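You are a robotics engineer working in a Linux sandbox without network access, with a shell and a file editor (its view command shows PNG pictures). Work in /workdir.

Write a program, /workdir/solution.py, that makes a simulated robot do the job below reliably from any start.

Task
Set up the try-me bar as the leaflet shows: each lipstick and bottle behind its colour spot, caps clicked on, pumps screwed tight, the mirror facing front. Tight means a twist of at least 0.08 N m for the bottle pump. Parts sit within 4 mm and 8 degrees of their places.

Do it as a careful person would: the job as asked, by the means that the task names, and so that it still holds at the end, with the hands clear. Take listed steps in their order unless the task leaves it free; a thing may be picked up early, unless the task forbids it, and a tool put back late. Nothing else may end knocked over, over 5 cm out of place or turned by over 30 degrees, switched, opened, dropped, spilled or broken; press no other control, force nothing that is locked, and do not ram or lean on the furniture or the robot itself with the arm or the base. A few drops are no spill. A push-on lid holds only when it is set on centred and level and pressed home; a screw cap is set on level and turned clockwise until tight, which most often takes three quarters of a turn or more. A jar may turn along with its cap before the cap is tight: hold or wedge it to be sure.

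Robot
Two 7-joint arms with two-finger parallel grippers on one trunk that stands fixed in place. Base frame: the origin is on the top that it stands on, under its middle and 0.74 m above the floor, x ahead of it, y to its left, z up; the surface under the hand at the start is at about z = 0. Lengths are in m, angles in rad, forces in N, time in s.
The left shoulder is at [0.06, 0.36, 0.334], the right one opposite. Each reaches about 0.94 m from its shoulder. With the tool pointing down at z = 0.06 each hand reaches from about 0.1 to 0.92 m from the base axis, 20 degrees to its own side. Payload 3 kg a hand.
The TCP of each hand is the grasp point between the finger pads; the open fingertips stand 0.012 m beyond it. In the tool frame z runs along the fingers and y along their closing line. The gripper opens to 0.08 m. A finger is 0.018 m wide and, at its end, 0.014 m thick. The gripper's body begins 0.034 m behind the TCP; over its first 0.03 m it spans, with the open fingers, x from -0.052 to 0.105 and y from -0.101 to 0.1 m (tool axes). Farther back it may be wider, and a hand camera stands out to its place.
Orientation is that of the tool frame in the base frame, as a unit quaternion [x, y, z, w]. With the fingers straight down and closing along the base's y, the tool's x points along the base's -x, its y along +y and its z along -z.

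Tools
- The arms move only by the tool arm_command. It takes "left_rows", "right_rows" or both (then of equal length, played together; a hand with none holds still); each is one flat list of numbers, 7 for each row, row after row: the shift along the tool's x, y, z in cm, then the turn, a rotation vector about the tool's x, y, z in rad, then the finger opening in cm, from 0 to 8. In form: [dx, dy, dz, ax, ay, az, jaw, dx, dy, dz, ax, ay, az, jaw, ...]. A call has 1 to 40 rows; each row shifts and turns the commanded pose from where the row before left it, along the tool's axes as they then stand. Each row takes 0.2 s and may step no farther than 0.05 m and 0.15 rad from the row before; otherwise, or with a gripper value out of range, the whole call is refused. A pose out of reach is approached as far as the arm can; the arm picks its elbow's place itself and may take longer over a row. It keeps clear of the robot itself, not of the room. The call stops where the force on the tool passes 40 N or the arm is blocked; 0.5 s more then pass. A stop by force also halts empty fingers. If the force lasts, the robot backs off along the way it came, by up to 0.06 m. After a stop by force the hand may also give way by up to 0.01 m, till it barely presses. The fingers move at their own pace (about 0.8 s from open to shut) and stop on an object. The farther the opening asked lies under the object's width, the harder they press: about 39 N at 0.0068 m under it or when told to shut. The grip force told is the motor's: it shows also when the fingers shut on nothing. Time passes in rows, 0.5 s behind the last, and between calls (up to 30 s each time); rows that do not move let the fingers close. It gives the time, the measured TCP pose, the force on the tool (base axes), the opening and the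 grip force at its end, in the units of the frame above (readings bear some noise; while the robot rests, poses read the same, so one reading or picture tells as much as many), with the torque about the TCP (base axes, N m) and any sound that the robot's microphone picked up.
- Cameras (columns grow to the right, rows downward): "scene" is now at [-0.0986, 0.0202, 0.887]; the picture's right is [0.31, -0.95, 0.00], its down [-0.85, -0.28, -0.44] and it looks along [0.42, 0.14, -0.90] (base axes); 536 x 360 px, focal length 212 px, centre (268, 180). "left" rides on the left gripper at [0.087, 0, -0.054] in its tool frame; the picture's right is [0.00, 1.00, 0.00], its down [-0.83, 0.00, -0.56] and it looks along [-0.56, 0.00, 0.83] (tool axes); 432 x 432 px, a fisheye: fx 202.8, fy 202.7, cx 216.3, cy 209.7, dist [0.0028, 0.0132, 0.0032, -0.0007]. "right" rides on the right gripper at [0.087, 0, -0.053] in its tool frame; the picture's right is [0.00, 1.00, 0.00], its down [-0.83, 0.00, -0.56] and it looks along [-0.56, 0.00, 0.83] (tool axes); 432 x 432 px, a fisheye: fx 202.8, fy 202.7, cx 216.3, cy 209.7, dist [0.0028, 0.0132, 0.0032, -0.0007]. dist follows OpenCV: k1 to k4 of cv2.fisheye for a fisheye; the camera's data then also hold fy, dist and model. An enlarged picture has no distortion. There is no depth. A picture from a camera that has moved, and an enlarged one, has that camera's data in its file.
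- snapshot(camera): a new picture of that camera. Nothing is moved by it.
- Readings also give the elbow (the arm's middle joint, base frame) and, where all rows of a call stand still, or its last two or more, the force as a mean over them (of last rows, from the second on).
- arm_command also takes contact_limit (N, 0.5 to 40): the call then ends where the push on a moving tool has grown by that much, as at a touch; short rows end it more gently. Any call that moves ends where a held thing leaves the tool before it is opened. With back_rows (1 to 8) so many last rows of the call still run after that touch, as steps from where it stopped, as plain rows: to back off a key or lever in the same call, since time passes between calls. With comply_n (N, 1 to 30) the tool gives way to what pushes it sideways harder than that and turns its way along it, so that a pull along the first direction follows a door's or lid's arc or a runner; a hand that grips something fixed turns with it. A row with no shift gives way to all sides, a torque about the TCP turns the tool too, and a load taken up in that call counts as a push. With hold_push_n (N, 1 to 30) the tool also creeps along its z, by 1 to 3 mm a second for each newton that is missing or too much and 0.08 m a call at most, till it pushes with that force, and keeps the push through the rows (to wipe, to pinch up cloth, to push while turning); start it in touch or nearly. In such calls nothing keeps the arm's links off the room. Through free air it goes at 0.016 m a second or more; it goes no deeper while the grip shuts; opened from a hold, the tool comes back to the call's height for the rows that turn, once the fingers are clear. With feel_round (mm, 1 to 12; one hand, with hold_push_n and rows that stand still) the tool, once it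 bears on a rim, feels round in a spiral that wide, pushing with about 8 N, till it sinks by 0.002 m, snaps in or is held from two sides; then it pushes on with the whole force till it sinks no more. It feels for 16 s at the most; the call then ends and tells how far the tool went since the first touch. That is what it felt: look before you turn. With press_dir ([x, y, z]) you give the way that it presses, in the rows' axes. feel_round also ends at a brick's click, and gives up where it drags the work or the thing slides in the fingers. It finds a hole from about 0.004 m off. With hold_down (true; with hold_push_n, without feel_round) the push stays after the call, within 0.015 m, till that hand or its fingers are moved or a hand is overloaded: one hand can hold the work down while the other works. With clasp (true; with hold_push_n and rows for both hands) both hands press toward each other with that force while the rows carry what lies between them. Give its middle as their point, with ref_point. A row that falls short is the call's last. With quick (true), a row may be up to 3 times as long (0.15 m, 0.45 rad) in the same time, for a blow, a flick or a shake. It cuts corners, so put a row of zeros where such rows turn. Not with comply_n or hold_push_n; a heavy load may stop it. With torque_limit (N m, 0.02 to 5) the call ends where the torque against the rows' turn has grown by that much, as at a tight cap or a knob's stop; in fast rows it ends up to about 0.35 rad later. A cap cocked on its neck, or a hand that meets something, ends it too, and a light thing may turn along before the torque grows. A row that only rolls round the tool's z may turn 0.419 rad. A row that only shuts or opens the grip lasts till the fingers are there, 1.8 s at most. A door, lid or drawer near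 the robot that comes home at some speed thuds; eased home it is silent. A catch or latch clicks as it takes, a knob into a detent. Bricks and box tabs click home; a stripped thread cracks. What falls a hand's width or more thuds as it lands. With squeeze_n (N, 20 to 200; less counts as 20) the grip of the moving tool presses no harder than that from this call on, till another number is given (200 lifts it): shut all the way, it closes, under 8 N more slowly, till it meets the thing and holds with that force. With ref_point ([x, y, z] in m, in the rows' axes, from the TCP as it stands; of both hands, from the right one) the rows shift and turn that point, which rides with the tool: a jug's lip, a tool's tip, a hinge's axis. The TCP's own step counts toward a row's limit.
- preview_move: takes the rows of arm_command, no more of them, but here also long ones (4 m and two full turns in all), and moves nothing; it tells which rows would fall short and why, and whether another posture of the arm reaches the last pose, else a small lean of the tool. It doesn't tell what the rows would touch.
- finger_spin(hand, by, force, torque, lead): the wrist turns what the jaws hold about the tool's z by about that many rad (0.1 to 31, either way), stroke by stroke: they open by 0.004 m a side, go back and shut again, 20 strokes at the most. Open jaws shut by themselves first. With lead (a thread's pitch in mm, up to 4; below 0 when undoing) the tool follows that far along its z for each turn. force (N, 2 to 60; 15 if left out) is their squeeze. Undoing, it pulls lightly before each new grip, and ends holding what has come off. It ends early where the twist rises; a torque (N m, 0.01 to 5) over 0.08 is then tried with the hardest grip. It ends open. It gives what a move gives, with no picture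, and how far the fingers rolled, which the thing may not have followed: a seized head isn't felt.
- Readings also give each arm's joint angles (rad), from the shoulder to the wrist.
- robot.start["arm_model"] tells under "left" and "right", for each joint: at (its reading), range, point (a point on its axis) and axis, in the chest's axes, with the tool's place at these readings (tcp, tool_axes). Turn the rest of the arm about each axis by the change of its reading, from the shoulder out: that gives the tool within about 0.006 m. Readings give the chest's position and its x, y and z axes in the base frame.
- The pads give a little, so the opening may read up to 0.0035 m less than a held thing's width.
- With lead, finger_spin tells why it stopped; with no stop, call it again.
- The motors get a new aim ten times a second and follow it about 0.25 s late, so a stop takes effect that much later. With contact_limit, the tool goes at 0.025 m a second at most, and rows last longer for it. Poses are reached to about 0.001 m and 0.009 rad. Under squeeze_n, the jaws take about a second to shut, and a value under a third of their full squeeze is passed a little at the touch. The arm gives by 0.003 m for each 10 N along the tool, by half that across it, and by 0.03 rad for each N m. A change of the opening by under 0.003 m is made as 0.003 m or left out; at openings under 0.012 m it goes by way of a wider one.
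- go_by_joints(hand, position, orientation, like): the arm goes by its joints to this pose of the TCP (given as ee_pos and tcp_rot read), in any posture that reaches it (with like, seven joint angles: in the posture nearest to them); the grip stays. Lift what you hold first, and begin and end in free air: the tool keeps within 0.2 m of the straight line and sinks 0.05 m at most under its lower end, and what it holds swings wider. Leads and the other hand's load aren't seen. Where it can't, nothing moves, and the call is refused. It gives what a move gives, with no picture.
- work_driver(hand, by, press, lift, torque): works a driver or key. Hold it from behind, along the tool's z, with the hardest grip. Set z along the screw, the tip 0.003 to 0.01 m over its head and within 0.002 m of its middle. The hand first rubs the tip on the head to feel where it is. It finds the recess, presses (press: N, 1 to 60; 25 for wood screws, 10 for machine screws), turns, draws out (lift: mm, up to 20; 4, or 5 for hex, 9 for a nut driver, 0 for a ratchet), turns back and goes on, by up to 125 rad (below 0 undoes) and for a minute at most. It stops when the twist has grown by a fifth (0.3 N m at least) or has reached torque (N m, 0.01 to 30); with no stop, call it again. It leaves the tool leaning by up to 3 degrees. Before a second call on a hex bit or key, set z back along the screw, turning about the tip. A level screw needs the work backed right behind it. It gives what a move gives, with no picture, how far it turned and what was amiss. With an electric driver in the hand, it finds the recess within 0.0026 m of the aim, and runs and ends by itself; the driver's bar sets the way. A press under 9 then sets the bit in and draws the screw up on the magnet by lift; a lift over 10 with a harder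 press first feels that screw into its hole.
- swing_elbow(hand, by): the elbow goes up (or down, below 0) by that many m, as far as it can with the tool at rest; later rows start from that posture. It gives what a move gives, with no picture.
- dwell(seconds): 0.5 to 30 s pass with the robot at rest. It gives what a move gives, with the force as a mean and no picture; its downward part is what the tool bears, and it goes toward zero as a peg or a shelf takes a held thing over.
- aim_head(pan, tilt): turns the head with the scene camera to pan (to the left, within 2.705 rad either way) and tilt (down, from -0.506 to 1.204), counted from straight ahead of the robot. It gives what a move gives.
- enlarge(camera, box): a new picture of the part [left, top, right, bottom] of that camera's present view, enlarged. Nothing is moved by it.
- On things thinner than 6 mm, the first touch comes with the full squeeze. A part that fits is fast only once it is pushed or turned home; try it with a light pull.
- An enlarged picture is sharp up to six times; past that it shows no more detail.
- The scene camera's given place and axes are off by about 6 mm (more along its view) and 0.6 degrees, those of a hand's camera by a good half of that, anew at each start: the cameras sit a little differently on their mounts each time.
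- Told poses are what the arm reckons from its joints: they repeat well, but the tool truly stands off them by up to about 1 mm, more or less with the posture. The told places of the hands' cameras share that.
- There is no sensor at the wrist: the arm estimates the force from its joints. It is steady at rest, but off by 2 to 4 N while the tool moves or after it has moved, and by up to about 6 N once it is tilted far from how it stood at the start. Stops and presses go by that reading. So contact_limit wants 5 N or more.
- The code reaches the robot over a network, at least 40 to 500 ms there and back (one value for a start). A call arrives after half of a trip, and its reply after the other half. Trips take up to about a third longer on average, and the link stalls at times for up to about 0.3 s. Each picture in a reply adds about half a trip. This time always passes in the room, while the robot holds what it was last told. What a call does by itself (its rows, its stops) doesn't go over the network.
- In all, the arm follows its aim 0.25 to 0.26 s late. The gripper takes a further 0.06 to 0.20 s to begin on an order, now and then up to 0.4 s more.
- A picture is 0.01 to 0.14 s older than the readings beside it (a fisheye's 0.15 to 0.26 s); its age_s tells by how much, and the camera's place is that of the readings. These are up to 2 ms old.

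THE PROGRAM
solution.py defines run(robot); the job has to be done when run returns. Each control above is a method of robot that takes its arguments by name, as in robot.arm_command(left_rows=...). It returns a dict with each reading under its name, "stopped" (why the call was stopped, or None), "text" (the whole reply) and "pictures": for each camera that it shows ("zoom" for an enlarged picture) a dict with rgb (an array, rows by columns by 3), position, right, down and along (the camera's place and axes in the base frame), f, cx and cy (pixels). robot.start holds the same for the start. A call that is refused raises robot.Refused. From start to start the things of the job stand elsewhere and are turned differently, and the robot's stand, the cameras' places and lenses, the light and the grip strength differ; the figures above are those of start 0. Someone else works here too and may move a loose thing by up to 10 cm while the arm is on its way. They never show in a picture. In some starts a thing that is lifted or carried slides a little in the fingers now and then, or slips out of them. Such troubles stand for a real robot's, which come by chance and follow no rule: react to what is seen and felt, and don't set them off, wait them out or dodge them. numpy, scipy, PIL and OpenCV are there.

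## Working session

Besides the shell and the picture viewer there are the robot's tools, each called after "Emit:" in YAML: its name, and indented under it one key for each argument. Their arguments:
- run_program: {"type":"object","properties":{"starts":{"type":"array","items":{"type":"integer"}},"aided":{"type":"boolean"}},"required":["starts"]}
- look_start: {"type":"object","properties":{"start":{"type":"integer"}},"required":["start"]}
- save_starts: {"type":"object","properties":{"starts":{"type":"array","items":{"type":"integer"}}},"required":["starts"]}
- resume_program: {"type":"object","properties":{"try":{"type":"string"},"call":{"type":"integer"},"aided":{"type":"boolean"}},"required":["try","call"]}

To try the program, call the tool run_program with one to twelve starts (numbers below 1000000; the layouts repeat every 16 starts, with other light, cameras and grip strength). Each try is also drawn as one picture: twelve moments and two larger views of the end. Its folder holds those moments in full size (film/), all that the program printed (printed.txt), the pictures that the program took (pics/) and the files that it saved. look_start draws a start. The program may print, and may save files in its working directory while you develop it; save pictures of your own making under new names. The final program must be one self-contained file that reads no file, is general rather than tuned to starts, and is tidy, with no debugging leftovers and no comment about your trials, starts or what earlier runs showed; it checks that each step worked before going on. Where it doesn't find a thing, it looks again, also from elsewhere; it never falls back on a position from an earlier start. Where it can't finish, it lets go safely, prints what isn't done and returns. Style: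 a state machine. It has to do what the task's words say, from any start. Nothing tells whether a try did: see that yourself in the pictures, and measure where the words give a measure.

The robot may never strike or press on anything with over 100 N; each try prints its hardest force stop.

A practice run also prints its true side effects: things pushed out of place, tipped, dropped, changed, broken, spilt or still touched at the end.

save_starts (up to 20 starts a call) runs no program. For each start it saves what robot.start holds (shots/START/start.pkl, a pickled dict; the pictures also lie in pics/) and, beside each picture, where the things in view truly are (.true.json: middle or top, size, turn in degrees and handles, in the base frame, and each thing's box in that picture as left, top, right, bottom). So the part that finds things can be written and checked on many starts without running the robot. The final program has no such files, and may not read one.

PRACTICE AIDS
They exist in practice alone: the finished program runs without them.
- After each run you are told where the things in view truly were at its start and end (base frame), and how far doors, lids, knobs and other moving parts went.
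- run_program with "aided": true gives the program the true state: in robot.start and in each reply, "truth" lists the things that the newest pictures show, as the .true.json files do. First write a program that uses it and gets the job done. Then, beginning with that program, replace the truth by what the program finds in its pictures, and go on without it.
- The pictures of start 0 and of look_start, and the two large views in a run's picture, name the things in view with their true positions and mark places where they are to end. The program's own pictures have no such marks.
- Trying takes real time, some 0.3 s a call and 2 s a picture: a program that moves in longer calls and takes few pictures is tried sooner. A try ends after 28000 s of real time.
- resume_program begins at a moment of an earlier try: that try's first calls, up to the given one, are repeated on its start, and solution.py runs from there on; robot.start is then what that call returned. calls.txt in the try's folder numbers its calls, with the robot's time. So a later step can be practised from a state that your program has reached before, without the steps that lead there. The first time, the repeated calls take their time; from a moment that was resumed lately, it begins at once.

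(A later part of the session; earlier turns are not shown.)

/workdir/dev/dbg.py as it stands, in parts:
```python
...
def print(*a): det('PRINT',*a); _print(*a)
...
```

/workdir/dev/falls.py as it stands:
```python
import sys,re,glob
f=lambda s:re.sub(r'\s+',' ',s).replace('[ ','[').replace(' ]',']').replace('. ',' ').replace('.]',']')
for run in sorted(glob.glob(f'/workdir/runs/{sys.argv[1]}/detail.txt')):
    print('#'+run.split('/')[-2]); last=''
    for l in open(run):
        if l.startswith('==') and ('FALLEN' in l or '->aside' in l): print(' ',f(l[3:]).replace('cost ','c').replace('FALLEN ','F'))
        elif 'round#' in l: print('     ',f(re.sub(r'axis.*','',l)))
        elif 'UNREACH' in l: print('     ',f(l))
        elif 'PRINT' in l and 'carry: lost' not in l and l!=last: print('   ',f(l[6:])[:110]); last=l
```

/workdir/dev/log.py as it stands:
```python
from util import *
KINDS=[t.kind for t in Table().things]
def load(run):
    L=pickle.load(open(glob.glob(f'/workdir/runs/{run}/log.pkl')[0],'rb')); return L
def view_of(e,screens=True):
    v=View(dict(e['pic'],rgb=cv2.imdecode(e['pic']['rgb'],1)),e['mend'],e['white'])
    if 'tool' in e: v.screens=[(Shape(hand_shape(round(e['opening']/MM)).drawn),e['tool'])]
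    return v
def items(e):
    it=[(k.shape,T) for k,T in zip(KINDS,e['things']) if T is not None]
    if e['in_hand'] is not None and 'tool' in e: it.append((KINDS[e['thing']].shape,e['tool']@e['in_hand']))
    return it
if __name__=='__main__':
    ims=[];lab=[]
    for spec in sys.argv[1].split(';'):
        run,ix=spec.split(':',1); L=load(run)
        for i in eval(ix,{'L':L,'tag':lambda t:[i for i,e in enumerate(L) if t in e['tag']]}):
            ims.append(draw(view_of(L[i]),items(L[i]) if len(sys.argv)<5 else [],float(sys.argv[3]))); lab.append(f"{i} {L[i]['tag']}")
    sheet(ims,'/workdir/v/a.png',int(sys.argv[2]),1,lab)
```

```bash
cd /workdir; head -c 29000 src/p7_job.py
```

```text
# ---------------------------------------------------------------- the job

BAR_VANTAGES = ((0.04, 0.08, 0.27, 30), (0.02, -0.06, 0.21, 0), (0, 0.07, 0.2, -90),
                (0.02, -0.1, 0.29, -90), (-0.02, 0, 0.23, -150))
VANTAGES = (((0.21, 0.08), (0.3, 0.08, -80)), ((0.52, 0.17), (0.42, 0.14, 0)), ((0.38, 0.42), (0.42, 0.3, 70)),
            ((0.38, 0.42), (0.55, 0.29, 105)), ((0.36, 0.22), (0.42, 0.34, -100)), ((0.38, 0.42), (0.48, 0.6, -91)))
NUDGES = np.array([(0, 0), (1.2, 0), (-1.2, 0), (0.5, 1.1), (-0.5, -1.1), (0.7, -1.1), (-0.7, 1.1),
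                   (2.2, 0.5), (-2.2, -0.5), (2.2, -0.7), (-2.2, 0.7)]) * MM
OVER_GRIP, HOVER = 45 * MM, 4 * MM
STILL_SEATED, NEWLY_SEATED = 0.41, 0.52
EASY = 16
MOVES_PER_THING, MISSES_PER_THING, SETBACKS_PER_PLACE, SETBACKS_IN_ALL = 10, 6, 9, 30

State = enum.Enum("State", "CALIBRATE SURVEY EXAMINE CHOOSE PREPARE APPROACH TOUCH REACH SHIFT GRIP CARRY SET_DOWN SEAT "
                           "CLICK SCREW RELEASE INSPECT RECOVER VERIFY FINISH END")


def patch(x, y, half):
    return corners_of((x - half, y - half, 0), (x + half, y + half, 0.06))


def vantage(arm, T):
    """A pose within easy reach in which the hand points down from about the upright pose T."""
    return arm.within_reach(upright(np.clip(T[0, 3], 0.22, 0.55), *T[1:3, 3], yaw_of(T)) @ DOWN)


def overlook(T):
    return raised(T, 0.28 - T[2, 3])


class Job:
    """The state machine: each state is the method of its name, which returns the next state.

    views are those of the last survey; in_hand is the pose of the carried thing in the tool's frame.
    """

    def __init__(self, robot):
        self.rig, self.table = Rig(robot), Table()
        self.steps, self.views = [], []
        self.plan = self.in_hand = None
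        self.surveys = self.setbacks = 0

    def run(self):
        state = State.CALIBRATE
        while state is not State.END:
            try:
                state = getattr(self, state.name.lower())()
            except (Setback, self.rig.robot.Refused) as setback:
                print(f"{state.name.lower()}: {setback}")
                self.setbacks += 1
                state = State.END if state is State.FINISH else State.RECOVER
        undone = [place.name for place in self.places if not place.done] if self.steps else ["everything"]
        print("Not done: " + ", ".join(undone) if undone else "The try-me bar is set up.")

    # ---- states

    def calibrate(self):
        """Finds the bar, mends the three cameras on its spots and reads the spots' colours."""
        self.find_backdrop()
        bar = self.table.bar.pose = self.seek_bar()
        views = []
        for arm in self.rig.arms:
            views += self.bar_views(arm, BAR_VANTAGES)
            bar = calibrate(arm.camera, views[-len(BAR_VANTAGES):], bar, 0.05)
        self.make_way()
        views.append(self.rig.look(BAR.shape.around(bar, 20 * MM)))
        self.table.bar.pose = calibrate(self.rig.camera, views[-1:], bar, 1e-5)
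        self.steps = leaflet_steps(views, bar)
        return State.SURVEY

    def survey(self):
        """Looks over the whole table, each time from other sides, for what has moved or is lost."""
        views = self.views = list(self.hand_views())
        self.find_backdrop()
        views.append(self.rig.look(*(corners_of((x, y, 0), (x + 0.22, y + 0.4, 0.04))
                                     for x in (0.09, 0.29, 0.49) for y in (-0.53, -0.15, 0.23))))
        self.table.review_bar(views)
        self.table.review(views, self.loose_things(), ALIKE_PERHAPS)
        self.review_places(views, [place for place in self.places if place.thing])
        self.table.search(views)
        self.review_places(views, [place for place in self.places if not place.thing])
        self.table.map_clutter(views)
        return State.EXAMINE

    def examine(self):
        """Looks from close by wherever the survey hints at a thing that is still lost, as it may lie there."""
        lost = [thing for thing in self.table.things if thing.pose is None and thing.kind.badge]
        for thing in (thing for thing in lost if thing.misses < MISSES_PER_THING):
            if not any(self.look_round(thing, lead) for lead in self.table.leads(self.views, thing)):
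                thing.misses += 1
        self.table.map_clutter(self.views)
        for thing in lost:
            if thing.pose is None and thing.misses < MISSES_PER_THING / 2:
                raise Setback(f"the {thing.kind.name} is not in sight")
        return State.CHOOSE

    def choose(self):
        """Plans the next move of the first step that is still open."""
        self.plan = None
        for step in self.steps:
            places = [place for place in step if not place.done and place.setbacks < SETBACKS_PER_PLACE
                      and (place.on is None or place.on.done)]
            if places:
                plans = next(filter(None, self.options(places)), None)
                if plans:
                    self.plan = min(plans, key=lambda plan: plan.cost)
                    return State.PREPARE
                for place in places:
                    place.setbacks += 3
                self.table.cluttered = None
                raise Setback(f"the {places[0].kind.name} is not in sight, or not in reach")
        return State.VERIFY

    def prepare(self):
        """Brings the arm into play and makes sure that it can go all the way."""
        plan, arm = self.plan, self.plan.arm
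        ends = [T @ plan.hold for T in (plan.thing.pose, plan.goal) if T is not None]
        self.make_way(arm)
        arm.swing(np.mean([arm.posture(T)[1] for T in ends]))
        there = [*self.way(arm, arm.aim, overlook(ends[0]), None, 0.2), *steps_between(overlook(ends[0]), ends[0], 0.1)]
        onward = self.way(arm, ends[0], ends[-1], (plan.thing.kind.shape, inverse(plan.hold)), 0.2)
        if arm.reaches(there + onward):
            return State.APPROACH
        arm.doubts.append((ends[-1] if arm.reaches(there) else ends[0], OUT_OF_REACH))
        return State.CHOOSE

    def approach(self):
        """Goes over the thing and makes sure that it and its neighbours are still there."""
        arm, thing, hold = self.plan.arm, self.plan.thing, self.plan.hold
        arm.jaw = self.plan.opening
        self.travel(arm, overlook(thing.pose @ hold))
        near = [other for other in self.loose_things() if gap(other.pose, thing.pose) < 0.2 and not other.fallen]
        self.table.review([arm.look(patch(*thing.pose[:2, 3], 0.11))], near, ALIKE_STILL)
        for other in near:
            if other.pose is None:
                raise Setback(f"the {other.kind.name} is no longer where it was")
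        return State.TOUCH if self.plan.place is ROLLED else State.REACH

    def touch(self):
        """Sets the fingertips lightly on a lying thing."""
        if abs(self.plan.arm.sink_to(self.centre()[2, 3], 8 * MM)) > 6 * MM:
            raise Setback(f"the fingertips did not meet the {self.plan.thing.kind.name}")
        return State.SHIFT

    def reach(self):
        """Centres the fingers over the thing and lowers them beside it."""
        arm, thing, goal = self.plan.arm, self.plan.thing, self.centre()
        if arm.sink_to(goal[2, 3] + 2 * MM * thing.fallen) > 2.5 * MM:
            raise Setback(f"the hand met something beside the {thing.kind.name}")
        arm.settle(goal)
        if self.plan.place is PUSHED:
            return State.SHIFT
        return State.SCREW if self.plan.goal is None and thing.kind is PUMP else State.GRIP

    def shift(self):
        """Rolls or pushes a lying thing gently towards free ground."""
        arm, place, shift = self.plan.arm, self.plan.place, (self.plan.goal - self.plan.thing.pose)[:3, 3]
        arm.play(steps_between(arm.aim, pose(stroke(place, shift)) @ arm.aim, max(2.5 * MM, norm(shift) / 35)),
                 contact_limit=15 if place is ROLLED else 9)
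        if place is PUSHED:
            arm.move(pose(-4 * MM * unit(shift)) @ arm.aim)
        arm.move(raised(arm.aim, 60 * MM))
        return State.INSPECT

    def grip(self):
        """Shuts the fingers on the thing and sees how it sits between them."""
        arm, thing, shape = self.plan.arm, self.plan.thing, self.plan.thing.kind.shape
        self.rig.heard = ""
        arm.grip(0, thing.kind.squeeze)
        if abs(arm.opening - self.plan.width) > 4 * MM:
            raise Setback(f"the fingers did not close on the {thing.kind.name}")
        if self.plan.goal is None:
            return State.CLICK
        self.in_hand = inverse(self.plan.hold)
        T = arm.tool @ self.in_hand
        T = raised(T, thing.pose[2, 3] - T[2, 3])
        view = arm.look(shape.around(T, 12 * MM)).behind(self.table.screens(thing))
        T = search_edges([view], shape, [T], spread_over(3.2 * MM, 0.8 * MM), 0.4 * MM)
        thing.pose = fit_edges([view], shape, T, (1, 1, 0, 0, 0, 0))
        self.in_hand = inverse(arm.tool) @ thing.pose
        thing.lose()
        return State.CARRY

    def carry(self):
        """Brings the thing over its place."""
        plan = self.plan
        self.travel(plan.arm, raised(plan.goal, plan.place.entry + 20 * MM) @ inverse(self.in_hand))
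        return State.SET_DOWN if plan.place is ASIDE else State.SEAT

    def set_down(self):
        """Lowers the thing till the table bears it."""
        if self.plan.arm.sink_to((self.plan.goal @ inverse(self.in_hand))[2, 3], 6 * MM) > ASIDE.rim:
            raise Setback(f"the {self.plan.thing.kind.name} meets something above the table")
        return State.RELEASE

    def seat(self):
        """Lines the thing up with its place by sight, then tries round about till it goes all the way down."""
        arm, place = self.plan.arm, self.plan.place
        in_hand = self.measure_load()
        goal = self.measure_goal() @ inverse(in_hand)
        arm.move(raised(goal, place.entry + HOVER))
        if arm.sink_to(goal[2, 3] + place.rim + HOVER) < HOVER:
            for nudge in NUDGES * (1.8 if self.plan.tries % 2 and not place.on else 1):
                shift = apply(upright(yaw=yaw_of(goal)), (*nudge, place.rim + HOVER))
                arm.settle(pose(shift) @ goal, in_hand[:3, 3])
                if arm.sink_to(goal[2, 3] + place.loose, 5 * MM) < 0.6 * (place.rim - place.loose):
                    return State.CLICK if place.kind is CAP else State.RELEASE
        raise Setback(f"the {self.plan.thing.kind.name} does not go down into its place")

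    def click(self):
        """Presses the cap till it snaps home; one that stays silent a second time was home already."""
        for force in (14, 19, 25):
            if "snap" not in self.rig.heard:
                self.plan.arm.feel_down(12 * MM, force)
        if "snap" in self.rig.heard or self.plan.goal is None:
            self.join(self.plan.thing, self.plan.place)
        return State.RELEASE

    def screw(self):
        """Turns the pump, stroke by stroke, till it is tight."""
        arm, start = self.plan.arm, self.plan.arm.aim
        for _ in range(24):
            reply = self.rig.act("finger_spin", hand=arm.side, by=STROKE, force=20, torque=0.13, lead=3)
            arm.aim = arm.tool
            if reply["stopped"]:
                break
            arm.move(raised(start, arm.tool[2, 3] - start[2, 3]))
        if "torque asked for" not in str(reply["stopped"]):
            raise Setback("the pump did not get tight")
        self.plan.place.done = True
        return State.RELEASE

    def release(self):
        """Opens the fingers as wide as there is room, so that the thing clings to neither, and lifts them off it."""
        arm, relief = self.plan.arm, self.relief(self.plan.thing)
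        openings = (self.plan.opening + more * MM for more in (14, 10, 6, 0))
        arm.grip(min(openings, key=lambda opening: max(relief.crowding(arm.aim, opening), 6)))
        arm.move(drawn_up(arm.aim, 60 * MM))
        return State.INSPECT

    def inspect(self):
        """Makes sure that the thing has stayed where it was put."""
        arm, thing, place, self.in_hand = self.plan.arm, self.plan.thing, self.plan.place, None
        if place in self.places:
            place.thing = thing
            self.review_places([arm.look(thing.kind.shape.around(self.seat_of(place), 15 * MM))], [place])
            if place.thing is None or (self.plan.goal is None and not place.done):
                raise Setback(f"the {thing.kind.name} is off its place")
            return State.CHOOSE
        thing.pose = self.plan.goal
        thing.moves += 1
        if place is ASIDE and not thing.fallen:
            self.look_closely(arm, thing)
        elif not self.look_round(thing, apply(thing.pose, thing.kind.shape.middle)):
            raise Setback(f"the {thing.kind.name} is not where it was put")
        for own in self.places:
            if own.kind is thing.kind:
                own.setbacks = min(own.setbacks, SETBACKS_PER_PLACE // 2)
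        return State.CHOOSE

    def recover(self):
        """With the thing still in the hand, tries once more, then puts it back; else lets go and takes stock."""
        plan, self.plan = self.plan, None
        in_hand, self.in_hand = self.in_hand, None
        if plan:
            arm = plan.arm
            plan.tries += 1
            plan.place.setbacks += 1
            if in_hand is not None:
                arm.grip(0, plan.thing.kind.squeeze)
            if in_hand is not None and arm.holding:
                arm.doubts.append((plan.goal @ plan.hold, 8))
                if plan.tries == 2:
                    from_rest = plan.thing.kind.shape.wobbles(plan.thing.trace) and self.table.known(REST)
                    plan.place, plan.goal = IN_REST if from_rest else ASIDE, plan.thing.trace
                if plan.tries < 5:
                    self.plan, self.in_hand = plan, in_hand
                    return State.CARRY
                arm.sink_to(0)
            elif plan.thing.pose is not None:
                arm.doubts.append((plan.thing.pose @ plan.hold, 8))
            if arm.jaw == 0:
                arm.grip(arm.opening + JAW_SLACK)
            arm.move(raised(arm.aim, max(0.2 - arm.aim[2, 3], 0)))
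            arm.grip(WIDE_OPEN)
        if self.setbacks > SETBACKS_IN_ALL:
            return State.FINISH
        return State.SURVEY if self.steps else State.CALIBRATE

    def verify(self):
        """Makes sure that all that was done still holds."""
        done = [place for place in self.places if place.done]
        views = self.bar_views(min(self.rig.arms, key=lambda arm: arm.sign * arm.aim[1, 3]), BAR_VANTAGES[::3], 0.1)
        self.make_way()
        views.append(self.rig.look(BAR.shape.around(raised(self.table.bar.pose, 50 * MM), 55 * MM)))
        self.table.review_bar(views)
        self.review_places(views, done)
        for place in done:
            if not place.done:
                place.setbacks += 3
                raise Setback(f"the {place.name} is no longer in its place")
        return State.FINISH

    def finish(self):
        """Takes both hands away."""
        self.make_way()
        return State.END

    # ---- what is known

    @property
    def places(self):
        return [place for step in self.steps for place in step]

    def seat_of(self, place):
        return self.table.bar.pose @ place.seat

    def loose_things(self):
        placed = [place.thing for place in self.places]
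        return [thing for thing in self.table.things[2:] if thing.pose is not None and thing not in placed]

    def wanted(self, places):
        return [thing for thing in self.loose_things() if any(place.kind is thing.kind for place in places)]

    def join(self, cap, place):
        """Counts the cap, which is home in this place, as a part of its lipstick from now on."""
        self.table.things.remove(cap)
        self.steps[-1].remove(place)
        place.on.kind = place.on.thing.kind = CAPPED[place.on.kind]
        self.plan, self.in_hand = replace(self.plan, thing=place.on.thing, place=place.on), None

    def review_places(self, views, places):
        """Notes in which of the places the views show their things; what bears another thing is there, too."""
        for place in places[::-1]:
            thing = place.thing or next(iter(self.table.lost(place.kind)), None)
            if thing and (place.on is None or place.on.thing):
                shares = {height: self.table.share_seen(views, thing, raised(self.seat_of(place), height))
                          for height in {0, place.loose}}
                height = 0 if shares[0] + (0.2 if place.done else -0.2) > shares[place.loose] else place.loose
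                there = max(shares.values()) > (STILL_SEATED if place.thing else NEWLY_SEATED)
                there |= any(top.on is place and top.thing for top in self.places)
                thing.lose()
                place.thing, thing.pose = (thing, raised(self.seat_of(place), height)) if there else (None, None)
                place.done = there and not height and (place.done or not place.on)

    def relief(self, *but, coming=(), fixtures=True):
        shapes = [*self.table.screens(*but), *coming]
        if fixtures:
            shapes += [STAND, (WALL, self.rig.wall), *(arm.column for arm in self.rig.arms)]
        return Relief(np.concatenate([self.table.clutter, *(apply(T, shape.skin(3 * MM)) for shape, T in shapes)]))

    # ---- planning

    def options(self, places):
        """Lists of plans that bring these places on, the most pressing first."""
        wanted = [thing for thing in self.wanted(places) if not thing.fallen]
        fallen = [thing for thing in self.wanted(self.places) if thing.fallen and thing.moves < MOVES_PER_THING]
        for thing in fallen:
            yield from self.righting_plans(thing, places)
        for thing in fallen:
            yield list(self.planner(thing).shifts())
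        for thing in fallen:
            yield self.clearing_plans(thing, places)
        yield [plan for place in places if place.thing for plan in self.planner(place.thing).fastenings(place)]
        for thing, cost in self.hemmed_in():
            yield [plan for plan in self.aside_plans(thing) + self.clearing_plans(thing) if plan.cost < cost]
        plans = [plan for thing in wanted for plan in self.planner(thing).carries(self.seats(thing, places))]
        yield [plan for plan in plans if plan.cost < EASY]
        yield plans + [plan for thing in wanted for plan in self.aside_plans(thing) + self.clearing_plans(thing)]

    def planner(self, thing, gone=(), coming=()):
        return Planner(self.rig.arms, self.relief(thing, *gone, coming=coming), thing)

    def placing_cost(self, thing, **changes):
        plans = self.planner(thing, **changes).carries(self.seats(thing, self.places))
        return min((plan.cost for plan in plans), default=np.inf)

    def seats(self, thing, places):
        """Those of the places that wait for the thing and have no other thing lying over them, with their poses."""
        def covered(place):
            skin = apply(raised(self.seat_of(place), place.entry), place.kind.shape.skin(6 * MM))
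            return any(other.kind.shape.distance(apply(inverse(other.pose), skin)).min() < 0
                       for other in self.loose_things() if other.fallen and other is not thing)

        return [(place, self.seat_of(place)) for place in places
                if place.kind is thing.kind and not place.thing and not covered(place)]

    def stands(self, thing):
        """Where the thing can be stood for a while: on a free spot of the table, or the mirror in its rest."""
        if thing.kind is PUMP or thing.moves >= MOVES_PER_THING:
            return []
        if thing.kind is MIRROR:
            return [(IN_REST, rest.pose @ upright(z=MIRROR.stance[2, 3], yaw=yaw))
                    for rest in self.table.known(REST) for yaw in (0, np.pi)]
        bar = self.table.bar.pose
        spots = [spot for spot in self.relief(thing).free_spots()
                 if thing.fallen or BAR.shape.distance(apply(inverse(bar), spot)) > 0.1]
        return [(ASIDE, upright(*spot, yaw_of(bar) + yaw)) for spot in spots for yaw in {0, thing.kind.shape.period / 2}]

    def aside_plans(self, thing):
        return self.planner(thing).carries(self.stands(thing), self.seats(thing, self.places))

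    def righting_plans(self, thing, places):
        """Lists of plans for a fallen thing: it is stood up for a new grip or put straight in place, at once
        or after it has been laid down another way round, on the table or, if it is the mirror, on its rest."""
        planner, stands = self.planner(thing), self.stands(thing)
        beds = planner.beds(*((*rest.pose[:2, 3], REST.shape.high[2]) for rest in self.table.known(REST) if thing.kind is MIRROR))
        for stops in range(3):
            yield planner.carries(*[beds] * stops, stands, self.seats(thing, self.places))
            yield planner.carries(*[beds] * stops, self.seats(thing, places))

    def clearing_plans(self, thing, places=()):
        """The plans to put what stands in the way of this thing aside, or in one of the places."""
        def away(T):
            return thing.kind.shape.distance(apply(inverse(thing.pose), T[:3, 3]))

        near = [other for other in self.wanted(self.places) if other is not thing and away(other.pose) < 0.13]
        plans = []
        for other in near if thing.fallen or self.placing_cost(thing, gone=near) < np.inf else ():
            then = min(self.placing_cost(thing, gone=[other]), 55 + 300 * away(other.pose))
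            aside = [plan for plan in self.aside_plans(other) if away(plan.goal) > 0.13]
            plans += [replace(plan, cost=plan.cost + then - EASY / 2)
                      for plan in aside + self.planner(other).carries(self.seats(other, places))]
        return plans

    def hemmed_in(self):
        """The loose things that will be hard to place once the steps before theirs are done, each with that cost."""
        gone, coming = [], []
        for step in self.steps:
            gone += self.wanted(step)
            for thing in self.wanted(step):
                if any(gap(T, thing.pose) < 0.13 for _, T in coming):
                    cost = self.placing_cost(thing, gone=gone, coming=coming)
                    if cost > 2 * EASY:
                        yield thing, cost
            coming += [(place.kind.shape, self.seat_of(place)) for place in step if not place.thing]

    # ---- moving

    def make_way(self, arm=None):
        """Parks each arm but this one."""
        for other in sorted(self.rig.arms, key=lambda other: other.sign * other.aim[1, 3]):
            if other is not arm:
                other.park()

    def way(self, arm, start, goal, load, stride):
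        """The poses that take a hand over everything on its way; load is a shape and its pose in the hand."""
        relief, parts = self.relief(fixtures=False), [(hand_shape(opening), np.eye(4)) for opening in (0, 80)]
        skin = np.concatenate([apply(T, shape.skin(8 * MM)) for shape, T in parts + ([load] if load else [])])
        across = arm.route(*(raised(T, -T[2, 3]) for T in (start, goal)), 0, 0.025)
        level = max(relief.rise(np.concatenate([apply(T, skin), arm.underside(T)])) for T in across)
        return arm.route(start, goal, level, stride)

    def travel(self, arm, goal):
        load = None if self.in_hand is None else (self.plan.thing.kind.shape, self.in_hand)
        arm.follow(self.way(arm, arm.aim, goal, load, 0.035))

    # ---- looking

    def look_from(self, arm, goal, points):
        self.make_way(arm)
        if abs(arm.posture(goal)[1] - arm.posture(arm.aim)[1]) > 0.9:
            arm.swing(arm.posture(goal)[1])
        self.travel(arm, goal)
        return arm.look(points)

    def bar_views(self, arm, vantages, height=0.0):
        """Views of the bar, and of the room over it up to this height."""
        bar = self.table.bar.pose
        room = np.concatenate([BAR.shape.around(raised(bar, z), 15 * MM) for z in (0, height)])
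        poses = [upright(bar[0, 3] + x, bar[1, 3] + y * arm.sign, z, yaw * DEG * arm.sign) for x, y, z, yaw in vantages]
        return [self.look_from(arm, vantage(arm, T), room) for T in poses]

    def hand_views(self):
        """Views of all the table from the hands, from other sides each time."""
        swing = upright(yaw=0.6 * np.sin(2 * self.surveys))
        self.surveys += 1
        for arm, ((u, v), (x, y, yaw)) in itertools.product(self.rig.arms, VANTAGES):
            T = upright(u, v * arm.sign) @ swing @ upright(x - u, (y - v) * arm.sign, 0.31, yaw * DEG * arm.sign)
            if strain(arm, arm.within_reach(T @ DOWN)) < np.inf:
                yield self.look_from(arm, vantage(arm, T), patch(u, v * arm.sign, 0.15))

    def views_round(self, point, half):
        """Close views of the patch round a point, from up to four sides."""
        relief = self.relief()
        ring = [upright(*point[:2], 0.21, yaw * DEG) @ upright(-0.05) @ DOWN for yaw in range(0, 360, 20)]
        arm, ring = max(((arm, [T for T in map(arm.within_reach, ring) if strain(arm, T) < 2
                                and not relief.crowding(T, WIDE_OPEN) and not relief.blinds(T, point)])
                         for arm in self.rig.arms), key=lambda pair: len(pair[1]))
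        ring.sort(key=lambda T: arm.posture(T)[2])
        return [self.look_from(arm, T, patch(*point[:2], half)) for T in ring[::max((len(ring) - 1) // 3, 2)]]

    def look_round(self, thing, lead):
        """Looks from all sides for the thing near the lead. Returns whether it is there."""
        thing.lose()
        views = self.views_round(lead, 0.09 if thing.kind is MIRROR else 0.07)
        if views:
            self.table.identify(views, thing, lead)
        return thing.pose is not None

    def find_backdrop(self):
        self.make_way()
        view = self.rig.look(corners_of((0.42, -0.3, 0), (0.75, 0.4, 0.27)))
        self.table.leaflet.pose = find_leaflet(view)
        self.rig.wall = find_wall(view, self.table.leaflet.pose)

    def seek_bar(self):
        for view in itertools.chain([self.rig.look(corners_of((0.15, -0.3, 0), (0.6, 0.35, 0)))], self.hand_views()):
            bar = find_bar(view)
            if bar is not None:
                return bar
        raise Setback("the bar is not in sight")

    def look_closely(self, arm, thing):
        view = arm.look(thing.kind.shape.around(thing.pose, 12 * MM)).behind(self.table.screens(thing))
        T = fit_resting([view], thing.kind.shape, thing.pose, 9 * MM, (0, -6 * DEG, 6 * DEG))
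        thing.pose = T if outline_share([view], thing.kind.shape, T) > 0.35 else None
        if thing.pose is None:
            raise Setback(f"the {thing.kind.name} is not where it should be")

    def centre(self):
        """Brings the fingers right over the thing by sight. Returns the tool's pose for the hold."""
        arm, thing, hold = self.plan.arm, self.plan.thing, self.plan.hold
        for _ in range(3):
            before = thing.pose
            arm.move(drawn_up(before @ hold, OVER_GRIP))
            self.look_closely(arm, thing)
            if gap(before, thing.pose) < 2 * MM and norm(turn_of(inverse(before) @ thing.pose)) < 4 * DEG:
                break
        arm.settle(drawn_up(thing.pose @ hold, OVER_GRIP))
        return thing.pose @ hold

    def measure_load(self):
        """The pose that the carried thing now has in the tool's frame."""
        arm, shape = self.plan.arm, self.plan.thing.kind.shape
        T = arm.tool @ self.in_hand
        view = arm.look(np.concatenate([shape.around(raised(T, z), 8 * MM) for z in (0, -12 * MM)]))
        edge_on = self.plan.width == MIRROR.width and abs(self.plan.hold[0, 3]) < MM
        return inverse(arm.tool) @ (fit_held_edge_on(view, T) if edge_on else fit_held(view, shape, T))

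    def measure_goal(self):
        """The plan's goal as the working hand's camera sees it: by the thing to go on, or by the bar."""
        arm, place = self.plan.arm, self.plan.place
        if place.on or place is IN_REST:
            mark = place.on.thing if place.on else self.table.known(REST)[0]
            points = mark.kind.shape.around(mark.pose, 10 * MM)
        else:
            mark = self.table.bar
            points = apply(mark.pose, (place.seat[0, 3], -20 * MM, BAR_TOP * MM)) + spread_over(0.08, 0.08)
        view = arm.look(points).behind([*self.table.screens(mark), (self.plan.thing.kind.shape, arm.tool @ self.in_hand)])
        if place is IN_REST and len(view.outline(REST.shape, mark.pose)[0]) < 40:
            return self.plan.goal
        T = fit_resting([view], mark.kind.shape, mark.pose, 5 * MM)
        if outline_share([view], mark.kind.shape, T) < 0.3:
            raise Setback(f"the {mark.kind.name} is not where it was")
        return T @ inverse(mark.pose) @ self.plan.goal


def run(robot):
    Job(robot).run()
```

```bash
cd /workdir; tail -c +29001 src/p7_job.py; cat dev/dbg.py; cat dev/build.sh
```

```text
# ---- development logging
import pickle as _pk, time as _time, traceback as _tb, sys as _sys
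LOG=[]; JOB=[None]; DET=[]; TRUTH=globals().get('TRUTH',('measure_load','inspect','grip')); SEEN={}
def det(*a): DET.append(' '.join(str(x) for x in a))
_print=print
def print(*a): det('PRINT',*a); _print(*a)
def _six(T): return f"{np.round(T[:3,3]/MM,1)}{np.round(turn_of(T)/DEG,1)}"
_act=Rig.act
def _extra(r): return [l for l in r['text'].split('\n') if not l.startswith(('t:','left','right','chest','head','stopped','truth','stops so'))]
def _act2(self,control,**a):
    if control=='go_by_joints' and abs(self.readings[a['hand']+'_joint angles'][2])>.8: det('    joints',np.round(self.readings[a['hand']+'_joint angles'],1))
    r=_act(self,control,**a); self._n=getattr(self,'_n',0)+1
    h=a.get('hand') or ('left' if 'left_rows' in a else 'right')
    o={k[:7]:(round(v,2) if isinstance(v,float) else v) for k,v in a.items() if 'rows' not in k and k not in('hand','position','like','orientation')}
    if o or r['stopped'] or _extra(r):
        det(f"    t={r['t']} {h[0]} {o} p={np.round(np.array(r[h+'_ee_pos'])*1000,1)} F={r[h+'_force']} o={r[h+'_opening']*1000:.1f}/{r[h+'_gripper_force']}",'TOUCH' if 'as much as' in (r['stopped'] or '') else r['stopped'] or '',_extra(r) or '')
    return r
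Rig.act=_act2
_vi=View.__init__
def _vi2(self,p,m,w): _vi(self,p,m,w); self._pic=p
View.__init__=_vi2
def _wrap_look(cls):
    f=cls.look
    def look(self,*a):
        v=f(self,*a); rig=getattr(self,'rig',self); job=JOB[0]
        names=[fr.name for fr in _tb.extract_stack() if hasattr(Job,fr.name) and fr.name!='run']
        e=dict(tag='/'.join(names),hand=self.camera.name,pic=dict(v._pic,rgb=cv2.imencode('.png',np.uint8(np.round(v._pic['rgb'])))[1]),mend=self.camera.mend,white=self.camera.white,t=rig.readings['t'],
               readings={k:x for k,x in rig.readings.items() if k.startswith(('left','right'))},things=[t.pose for t in job.table.things],kinds=[t.kind.name for t in job.table.things],
               in_hand=None if job.in_hand is None else job.in_hand.copy())
        if cls is Arm: e.update(tool=self.tool,opening=self.opening)
        if job.plan: e.update(thing=job.table.things.index(job.plan.thing),kind=job.plan.thing.kind.name,hold=job.plan.hold,goal=job.plan.goal)
        if 'truth' in rig.robot.start and names[-1] in TRUTH:
            e['truth']=rig.robot.snapshot(camera=self.camera.name)['truth']
            for t in e['truth']:
                c=np.array(t['centre']); old=SEEN.setdefault(t['name'],[np.array(u['centre']) for u in rig.robot.start['truth'] if u['name']==t['name']])
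                if t['foot_top_z'][0]<.009 and all(norm(c-o)>.004 for o in old):
                    if len(old)>=(4 if 'cap' in t['name'] else 2 if t['name']=='bottle pump' else 1): det('  MOVED',t['name'],c,'tilt',t['tilt'],'from',old if len(old)<3 else '','seen at',e['tag'],len(LOG))
                    old.append(c)
            k=job.plan.thing.kind.name.split()[-1]
            ts=[t for t in e['truth'] if t['name'].endswith(k)]
            if ts:
                t=e['true']=min(ts,key=lambda t:norm(np.array(t['centre'])-self.tool[:3,3]))
                nom=self.tool@inverse(job.plan.hold)
                if names[-1]=='measure_load': det('      true-nominal (cam,y,up)',np.round((np.array(t['centre'])-apply(nom,job.plan.thing.kind.shape.middle))@upright(yaw=yaw_of(self.tool))[:3,:3]/MM,1),'tilt',t['tilt'],'nominal tilt',round(lean_of(nom)/DEG,1))
        v._id=len(LOG); LOG.append(e); return v
    cls.look=look
_wrap_look(Arm); _wrap_look(Rig)
LAST={}
def _keep(name):
    f=globals()[name]
    def g(*a,**k): LAST[name]=r=f(*a,**k); return r
    globals()[name]=g
_keep('likeness'); _keep('outline_share')
def _after(cls,name,say,before=lambda *a:None):
    f=getattr(cls,name)
    def g(self,*a,**k):
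        b=before(self,*a); r=None
        try: r=f(self,*a,**k); return r
        finally:
            try:
                s=say(self,r,b,*a)
                if s: det(s)
            except Exception as x: det('dbg',name,repr(x))
    setattr(cls,name,g)
def _plan(j,r,b):
    p=j.plan
    if p: return f"== t={j.rig.readings['t']} {p.thing.kind.name}->{p.place.name if p.place.kind else 'roll' if p.place is ROLLED else 'push' if p.place is PUSHED else 'rest' if p.place is IN_REST else 'bed' if lean_of(p.goal)>1 else 'aside'} {p.arm.side} cost {p.cost:.1f} h{p.hold[2,3]/MM:.0f} tilt{np.arcsin(p.hold[2,0])/DEG:.0f} w{p.width/MM:.0f} at {np.round(p.thing.pose[:2,3]/MM)} cpu {_time.process_time()-b:.1f}"+(f" FALLEN {lean_of(p.thing.pose)/DEG:.0f} lean {lean_of(p.thing.pose@p.hold@DOWN)/DEG:.0f}/{lean_of(p.goal@p.hold@DOWN)/DEG:.0f} to {np.round(p.goal[:3,3]/MM)}" if p.goal is not None and p.thing.fallen else '')
_after(Job,'choose',_plan,lambda j:_time.process_time())
_after(Job,'survey',lambda j,r,b:f"survey t={j.rig.readings['t']} wall {j.rig.wall[0,3]:.3f} "+' '.join(t.kind.name[:3]+(str(np.int32(t.pose[:2,3]/MM)) if t.pose is not None else ' LOST') for t in j.table.things))
_after(Table,'identify',lambda t,r,b,v,th,lead:f"  round#{len(LOG)-len(v)}+{len(v)} {th.kind.name} lead {np.int32(lead/MM)} like {t.last[0]:.2f} "+('' if t.last[1] is None else f"at {np.round(apply(t.last[1],th.kind.shape.middle)/MM,1)} lean {lean_of(t.last[1])/DEG:.0f} axis {np.round(t.last[1][:3,2],2)} cpu {_time.process_time()-b:.0f}"),lambda *a:_time.process_time())
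_after(Job,'look_closely',lambda j,r,b,arm,t,*a:f"  close#{len(LOG)-1} {LOG[-1]['tag'].split('/')[0]} share {LAST['outline_share']:.2f} "+(_six(inverse(arm.tool)@t.pose@inverse(b)@arm.tool) if t.pose is not None else 'LOST'),lambda j,arm,t,*a:t.pose)
_after(Job,'measure_load',lambda j,r,b,*a:f"  load#{len(LOG)-1} "+_six(r@inverse(j.in_hand)))
_after(Job,'grip',lambda j,r,b,*a:j.in_hand is not None and f"  grip#{len(LOG)-1} "+_six(j.in_hand@j.plan.hold))
_after(Job,'measure_goal',lambda j,r,b,*a:j.plan.place is not ASIDE and f"  bar#{len(LOG)-1} share {LAST['outline_share']:.2f} "+(_six(inverse(j.plan.goal@j.plan.hold)@r@j.plan.hold) if r is not None else ''))
_after(Table,'share_seen',lambda t,r,b,v,th,T:f"  seen#{len(LOG)-1} {th.kind.name} {r:.2f}")
_after(Arm,'sink_to',lambda a,r,b,*g:len(g)>1 and f"  short {r/MM:.1f}")
_after(Arm,'reaches',lambda a,r,b,*g:None if r else f"  UNREACHABLE {a.side} {np.round(a.posture(g[0][-1]),2)} rows {len(g[0])}")
def run(robot):
    pm=robot.preview_move
    class R:
        def __getattr__(s,n): return getattr(robot0,n)
        def preview_move(s,**k):
            r=pm(**k)
            if 'every row is in reach' not in r['text']: det('  PREVIEW',r['text'][:500])
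            return r
    robot0=robot; robot=R()
    np.set_printoptions(precision=2,suppress=True,linewidth=200)
    try:
        JOB[0]=Job(robot); JOB[0].run()
    except Exception: print(_tb.format_exc()[-1200:])
    finally:
        _pk.dump(LOG,open('log.pkl','wb')); open('detail.txt','w').write('\n'.join(DET)+'\n'); np.save('clutter.npy',JOB[0].table.clutter)
#!/bin/sh
cd /workdir && cat src/p*.py "$@" dev/dbg.py > solution.py && python3 -c "import solution"; rm -rf __pycache__
```

```bash
cd /workdir; cat src/p*.py > /tmp/all.py; awk 'length>120 {print FILENAME": "FNR": "length}' src/p*.py; python3 - <<'E'
import ast,re,collections
s=open('/tmp/all.py').read()
t=ast.parse(s)
words=collections.Counter(re.findall(r'[A-Za-z_]\w*',s))
names=set()
for n in ast.walk(t):
    if isinstance(n,(ast.FunctionDef,ast.ClassDef)): names.add(n.name)
    if isinstance(n,ast.Name) and isinstance(n.ctx,ast.Store): names.add(n.id)
    if isinstance(n,ast.Attribute) and isinstance(n.ctx,ast.Store): names.add(n.attr)
loads=collections.Counter()
for n in ast.walk(t):
    if isinstance(n,ast.Name) and isinstance(n.ctx,ast.Load): loads[n.id]+=1
    if isinstance(n,ast.Attribute) and isinstance(n.ctx,ast.Load): loads[n.attr]+=1
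print('never loaded:',sorted(n for n in names if not loads[n]))
# unused locals / args
for f in ast.walk(t):
    if isinstance(f,ast.FunctionDef):
        st={n.id for n in ast.walk(f) if isinstance(n,ast.Name) and isinstance(n.ctx,ast.Store)}|{a.arg for a in f.args.args}
        ld={n.id for n in ast.walk(f) if isinstance(n,ast.Name) and isinstance(n.ctx,ast.Load)}
        u=st-ld-{'_','self'}
        if u: print(f.name,u)
E
cat dev/sub.py
```

```text
src/p3_arm.py: 42: 122
src/p4_things.py: 71: 123
src/p4_things.py: 72: 127
src/p4_things.py: 74: 126
src/p4_things.py: 89: 122
src/p4_things.py: 94: 121
src/p4_things.py: 104: 121
src/p4_things.py: 107: 123
src/p5_find.py: 68: 123
src/p5_find.py: 280: 121
src/p5_find.py: 281: 126
src/p5_find.py: 361: 122
src/p5_find.py: 388: 126
src/p6_plan.py: 46: 124
src/p6_plan.py: 120: 125
src/p6_plan.py: 121: 128
src/p6_plan.py: 225: 129
src/p6_plan.py: 276: 122
src/p6_plan.py: 303: 123
src/p7_job.py: 16: 121
src/p7_job.py: 400: 121
src/p7_job.py: 409: 130
src/p7_job.py: 552: 122
never loaded: ['_', 'approach', 'carry', 'choose', 'click', 'examine', 'finish', 'inspect', 'last', 'prepare', 'recover', 'release', 'screw', 'set_down', 'survey', 'verify']
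edges {'eye'}
import glob
def sub(n, old, new, count=1):
    path=glob.glob(f'/workdir/src/p{n}*.py')[0] if isinstance(n,int) else n
    s=open(path).read(); assert old in s,(path,old); open(path,'w').write(s.replace(old,new,count))
def between(n,start,end,new):
    path=glob.glob(f'/workdir/src/p{n}*.py')[0] if isinstance(n,int) else n
    s=open(path).read(); i=s.index(start); j=s.index(end,i+1) if end else len(s); open(path,'w').write(s[:i]+new+s[j:])
```

```bash
cd /workdir; python3 dev/falls.py "031*" 2>&1 | grep -v UNREACH | head -90 | cut -c1-170; cat dev/pl.py
```

```text
#031_start64
  t=227.1 swab pot->aside right c17.3 h51 tilt-12 w36 at [608 -158] cpu 4.4 
    DROP swab pot row 3 swa.pot[682 -122 18]/90 
       round#47+4 swab pot lead [430 -114 16] like 0.13 at [411.3 -93.4 39.2] lean 123 
       round#51+5 swab pot lead [565 -569 16] like 0.16 at [562.7 -617.6 29.2] lean 90 
       round#56+3 swab pot lead [606 -157 39] like 0.00 
    examine: the swab pot is not in sight 
       round#72+4 swab pot lead [295 -64 52] like 0.07 at [282.1 -58.8 72.7] lean 148 
       round#76+3 swab pot lead [606 -157 39] like 0.00 
       round#91+4 swab pot lead [435 -84 22] like 0.20 at [411 -99.5 15.4] lean 92 
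       round#95+2 swab pot lead [590 -84 4] like 0.00 
       round#97+3 swab pot lead [606 -157 39] like 0.00 
    DROP buff bottle row 3 swa.pot[682 -122 18]/90 
       round#116+4 swab pot lead [430 -84 34] like 0.18 at [410.8 -99.3 15.3] lean 93 
       round#120+4 swab pot lead [295 -49 40] like 0.09 at [282.1 -54.2 72.7] lean 149 
       round#124+3 swab pot lead [606 -157 39] like 0.00 
    DROP pump row 1 swa.pot[682 -122 18]/90 
       round#157+4 swab pot lead [425 -114 4] like 0.00 at [416.3 -93.5 11.1] lean 90 
       round#161+4 swab pot lead [295 10 46] like 0.14 at [314.4 -3.3 46.8] lean 136 
       round#165+3 swab pot lead [606 -157 39] like 0.00 
    choose: the swab pot is not in sight, or not in reach 
       round#189+4 swab pot lead [410 -114 4] like 0.00 at [415.5 -92.4 8.7] lean 108 
       round#193+4 swab pot lead [285 -99 22] like 0.00 at [298.9 -86.7 25.1] lean 166 
       round#197+3 swab pot lead [606 -157 39] like 0.00 
    DROP cap row 4 swa.pot[682 -122 18]/90 lip.cap[260 60 11]/90 
       round#279+4 cap lead [265 75 16] like 0.52 at [260.5 58 10.5] lean 90 
  t=2094.5 cap->roll left c21.5 h20 tilt-5 w20 at [264 78] cpu 16.8 F90 lean 0/0 to [244 82 10] 
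       round#285+4 cap lead [240 61 10] like 0.46 at [262.9 57.7 10.5] lean 90 
  t=2160.1 cap->roll left c24.0 h20 tilt25 w20 at [267 78] cpu 16.9 F90 lean 0/0 to [247 81 10] 
       round#291+4 cap lead [243 61 10] like 0.47 at [240.5 61.8 10.5] lean 90 
  t=2226.9 cap->roll left c16.4 h20 tilt-5 w20 at [244 82] cpu 20.7 F90 lean 0/0 to [224 85 10] 
       round#297+4 cap lead [220 65 10] like 0.49 at [224.7 64.8 10.5] lean 90 
  t=2305.2 cap->cap of the plum lipstick left c58.5 h16 tilt-58 w20 at [228 85] cpu 7.2 F90 lean 32/58 to [333 -61 52] 
    carry: the left hand has lost what it held 
       round#317+4 cap lead [260 70 16] like 0.48 at [249.9 57.2 10.5] lean 90 
  t=2460.5 cap->roll left c17.4 h20 tilt15 w20 at [260 75] cpu 14.5 F90 lean 0/0 to [243 85 10] 
       round#323+4 cap lead [232 67 10] like 0.65 at [247.2 58.9 8.6] lean 92 
  t=2537.8 cap->roll left c19.3 h20 tilt14 w20 at [257 77] cpu 15.0 F92 lean 0/0 to [240 86 9] 
       round#329+4 cap lead [229 68 8] like 0.53 at [237.8 64.5 10.5] lean 90 
  t=2627.0 cap->cap of the plum lipstick left c57.0 h32 tilt-58 w20 at [248 82] cpu 6.7 F90 lean 32/58 to [333 -61 52] 
    Not done: pump of the buff bottle, pump of the pecan bottle, swab pot 
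#031_start66
       round#25+4 ruby lipstick lead [365 220 58] like 0.64 at [368 223.1 35.5] lean 0 
  t=293.6 swab pot->aside left c15.9 h51 tilt-0 w36 at [510 -233] cpu 4.9 
    DROP swab pot row 10 swa.pot[478 53 18]/90 
       round#51+4 swab pot lead [430 -89 34] like 0.15 at [421.6 -72.9 49.8] lean 86 
       round#55+5 swab pot lead [475 80 28] like 0.60 at [478.5 53.6 18.1] lean 90 
    choose: the swab pot is not in sight, or not in reach 
    DROP petal lipstick row 5 swa.pot[478 53 18]/90 
    DROP ruby lipstick row 6 rub.lip[347 163 67]/30 swa.pot[478 53 18]/90 
       round#173+4 ruby lipstick lead [350 170 40] like 0.60 at [336.2 148.3 42.6] lean 89 
  t=1525.3 cap->aside left c90.6 h32 tilt-0 w20 at [218 64] cpu 10.0 
    DROP cap row 6 rub.lip[336 149 42]/90 swa.pot[478 53 18]/90 
  t=1662.4 cap->aside left c88.2 h40 tilt24 w20 at [288 163] cpu 9.8 
    reach: the cap is not where it should be 
  t=1769.5 cap->aside left c88.4 h32 tilt24 w20 at [271 222] cpu 10.9 
  t=1856.6 cap->aside right c94.1 h32 tilt-0 w20 at [194 139] cpu 8.0 
    choose: the ruby lipstick is not in sight, or not in reach 
    Not done: pump of the buff bottle, pump of the pecan bottle, swab pot, ruby lipstick, cap of the ruby lipstick
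#031_start67
    DROP pump row 2 
  t=792.0 plum lipstick->aside left c18.4 h41 tilt36 w20 at [274 346] cpu 0.3 
    DROP plum lipstick row 3 
  t=910.7 plum lipstick->aside left c18.2 h41 tilt36 w20 at [280 352] cpu 0.3 
    DROP cap row 6 lip.cap[162 150 11]/90 
       round#161+4 cap lead [165 170 16] like 0.52 at [162.2 150.3 10.5] lean 90 
  t=1317.6 cap->bed right c64.8 h32 tilt90 w20 at [163 171] cpu 20.1 F90 lean 0/0 to [385 -200 11] 
       round#168+4 cap lead [405 -199 10] like 0.46 at [404.6 -176.3 10.5] lean 90 
  t=1421.7 cap->aside left c40.8 h32 tilt58 w20 at [384 -176] cpu 5.1 F90 lean 32/58 to [485 415 0] 
    Not done: pump of the buff bottle, pump of the pecan bottle 
#031_start69
  t=153.0 ruby lipstick->aside left c2.5 h41 tilt-0 w20 at [362 248] cpu 0.8 
  t=208.0 petal lipstick->aside left c7.5 h41 tilt-0 w20 at [442 161] cpu 0.3 
    DROP petal lipstick row 2 
  t=315.0 petal lipstick->aside left c7.5 h41 tilt-0 w20 at [442 162] cpu 0.3 
    DROP pecan bottle row 10 
       round#65+4 pecan bottle lead [365 65 82] like 0.80 at [356.4 64.1 68.4] lean 0 
  t=494.4 pecan bottle->aside left c6.5 h54 tilt-0 w36 at [356 64] cpu 2.0 F0 lean 0/0 to [510 460 0] 
    DROP swab pot row 6 swa.pot[266 -310 18]/90 
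       round#116+4 swab pot lead [235 -299 22] like 0.45 at [263.9 -309.6 18.1] lean 90 
    choose: the swab pot is not in sight, or not in reach 
    DROP plum lipstick row 2 plu.lip[268 362 10]/90 swa.pot[266 -310 18]/90 
       round#188+4 plum lipstick lead [280 375 4] like 0.65 at [268.2 361.5 10.2] lean 90 
  t=1471.5 plum lipstick->bed left c67.0 h31 tilt42 w20 at [287 391] cpu 6.8 F90 lean 48/48 to [438 499 10] 
       round#195+4 plum lipstick lead [420 530 9] like 0.67 at [417.9 530.1 9.6] lean 90 
  t=1544.8 plum lipstick->aside left c37.0 h31 tilt58 w20 at [436 500] cpu 1.8 F90 lean 32/58 to [420 530 0] 
    reach: the plum lipstick is not where it should be 
       round#213+4 plum lipstick lead [510 495 10] like 0.74 at [506.5 508.2 9.6] lean 90 
  t=1670.6 plum lipstick->aside left c37.1 h31 tilt58 w20 at [524 477] cpu 1.9 F90 lean 32/58 to [420 530 0] 
  t=1801.8 ruby lipstick->aside left c13.1 h41 tilt-0 w20 at [548 400] cpu 11.2 
from log import *
import types,time
def fake_arm(g):
    a=Arm.__new__(Arm); a.sign=g; a.side=['left','right'][g<0]; a.shoulder=np.array([.06,.36*g,.334]); a.column=limb(a.shoulder*(1,1,0),a.shoulder,190); a.doubts=[]; return a
def fake_rig(wall):
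    r=types.SimpleNamespace(arms=[fake_arm(1),fake_arm(-1)],wall=wall)
    for a in r.arms: a.rig=r
    return r
def fake_job(run,i=None):
    L=load(run); j=Job.__new__(Job); j.table=Table()
    e=L[i] if i is not None else next(e for e in L if e['tag'].startswith('approach'))
    for t,T in zip(j.table.things,e['things']): t.pose=T
    j.table.clutter=np.load(f'/workdir/runs/{run}/clutter.npy'); j.wall=upright(float(open(f'/workdir/runs/{run}/detail.txt').read().split(' wall ')[1][:5]))
    j.rig=fake_rig(j.wall); j.cleared=set()
    j.steps=leaflet_steps([view_of(e) for e in L if e['tag'].startswith('calibrate/bar_views')],j.table.bar.pose)
    return j
if __name__=='__main__':
    j=fake_job('018_start9',78); th=j.table.known(PUMP)[0]; rel=j.relief(th); arm=j.rig.arms[1]
    for hold,c in holds(PUMP):
        print(round(hold[2,3]/MM),round(lean_of(hold@DOWN)/DEG),[(round(yaw_of(s)/DEG),round(strain(arm,th.pose@s@hold),1),rel.crowding(th.pose@s@hold,.035)) for s in spins(PUMP) if strain(arm,th.pose@s@hold)<99])
```

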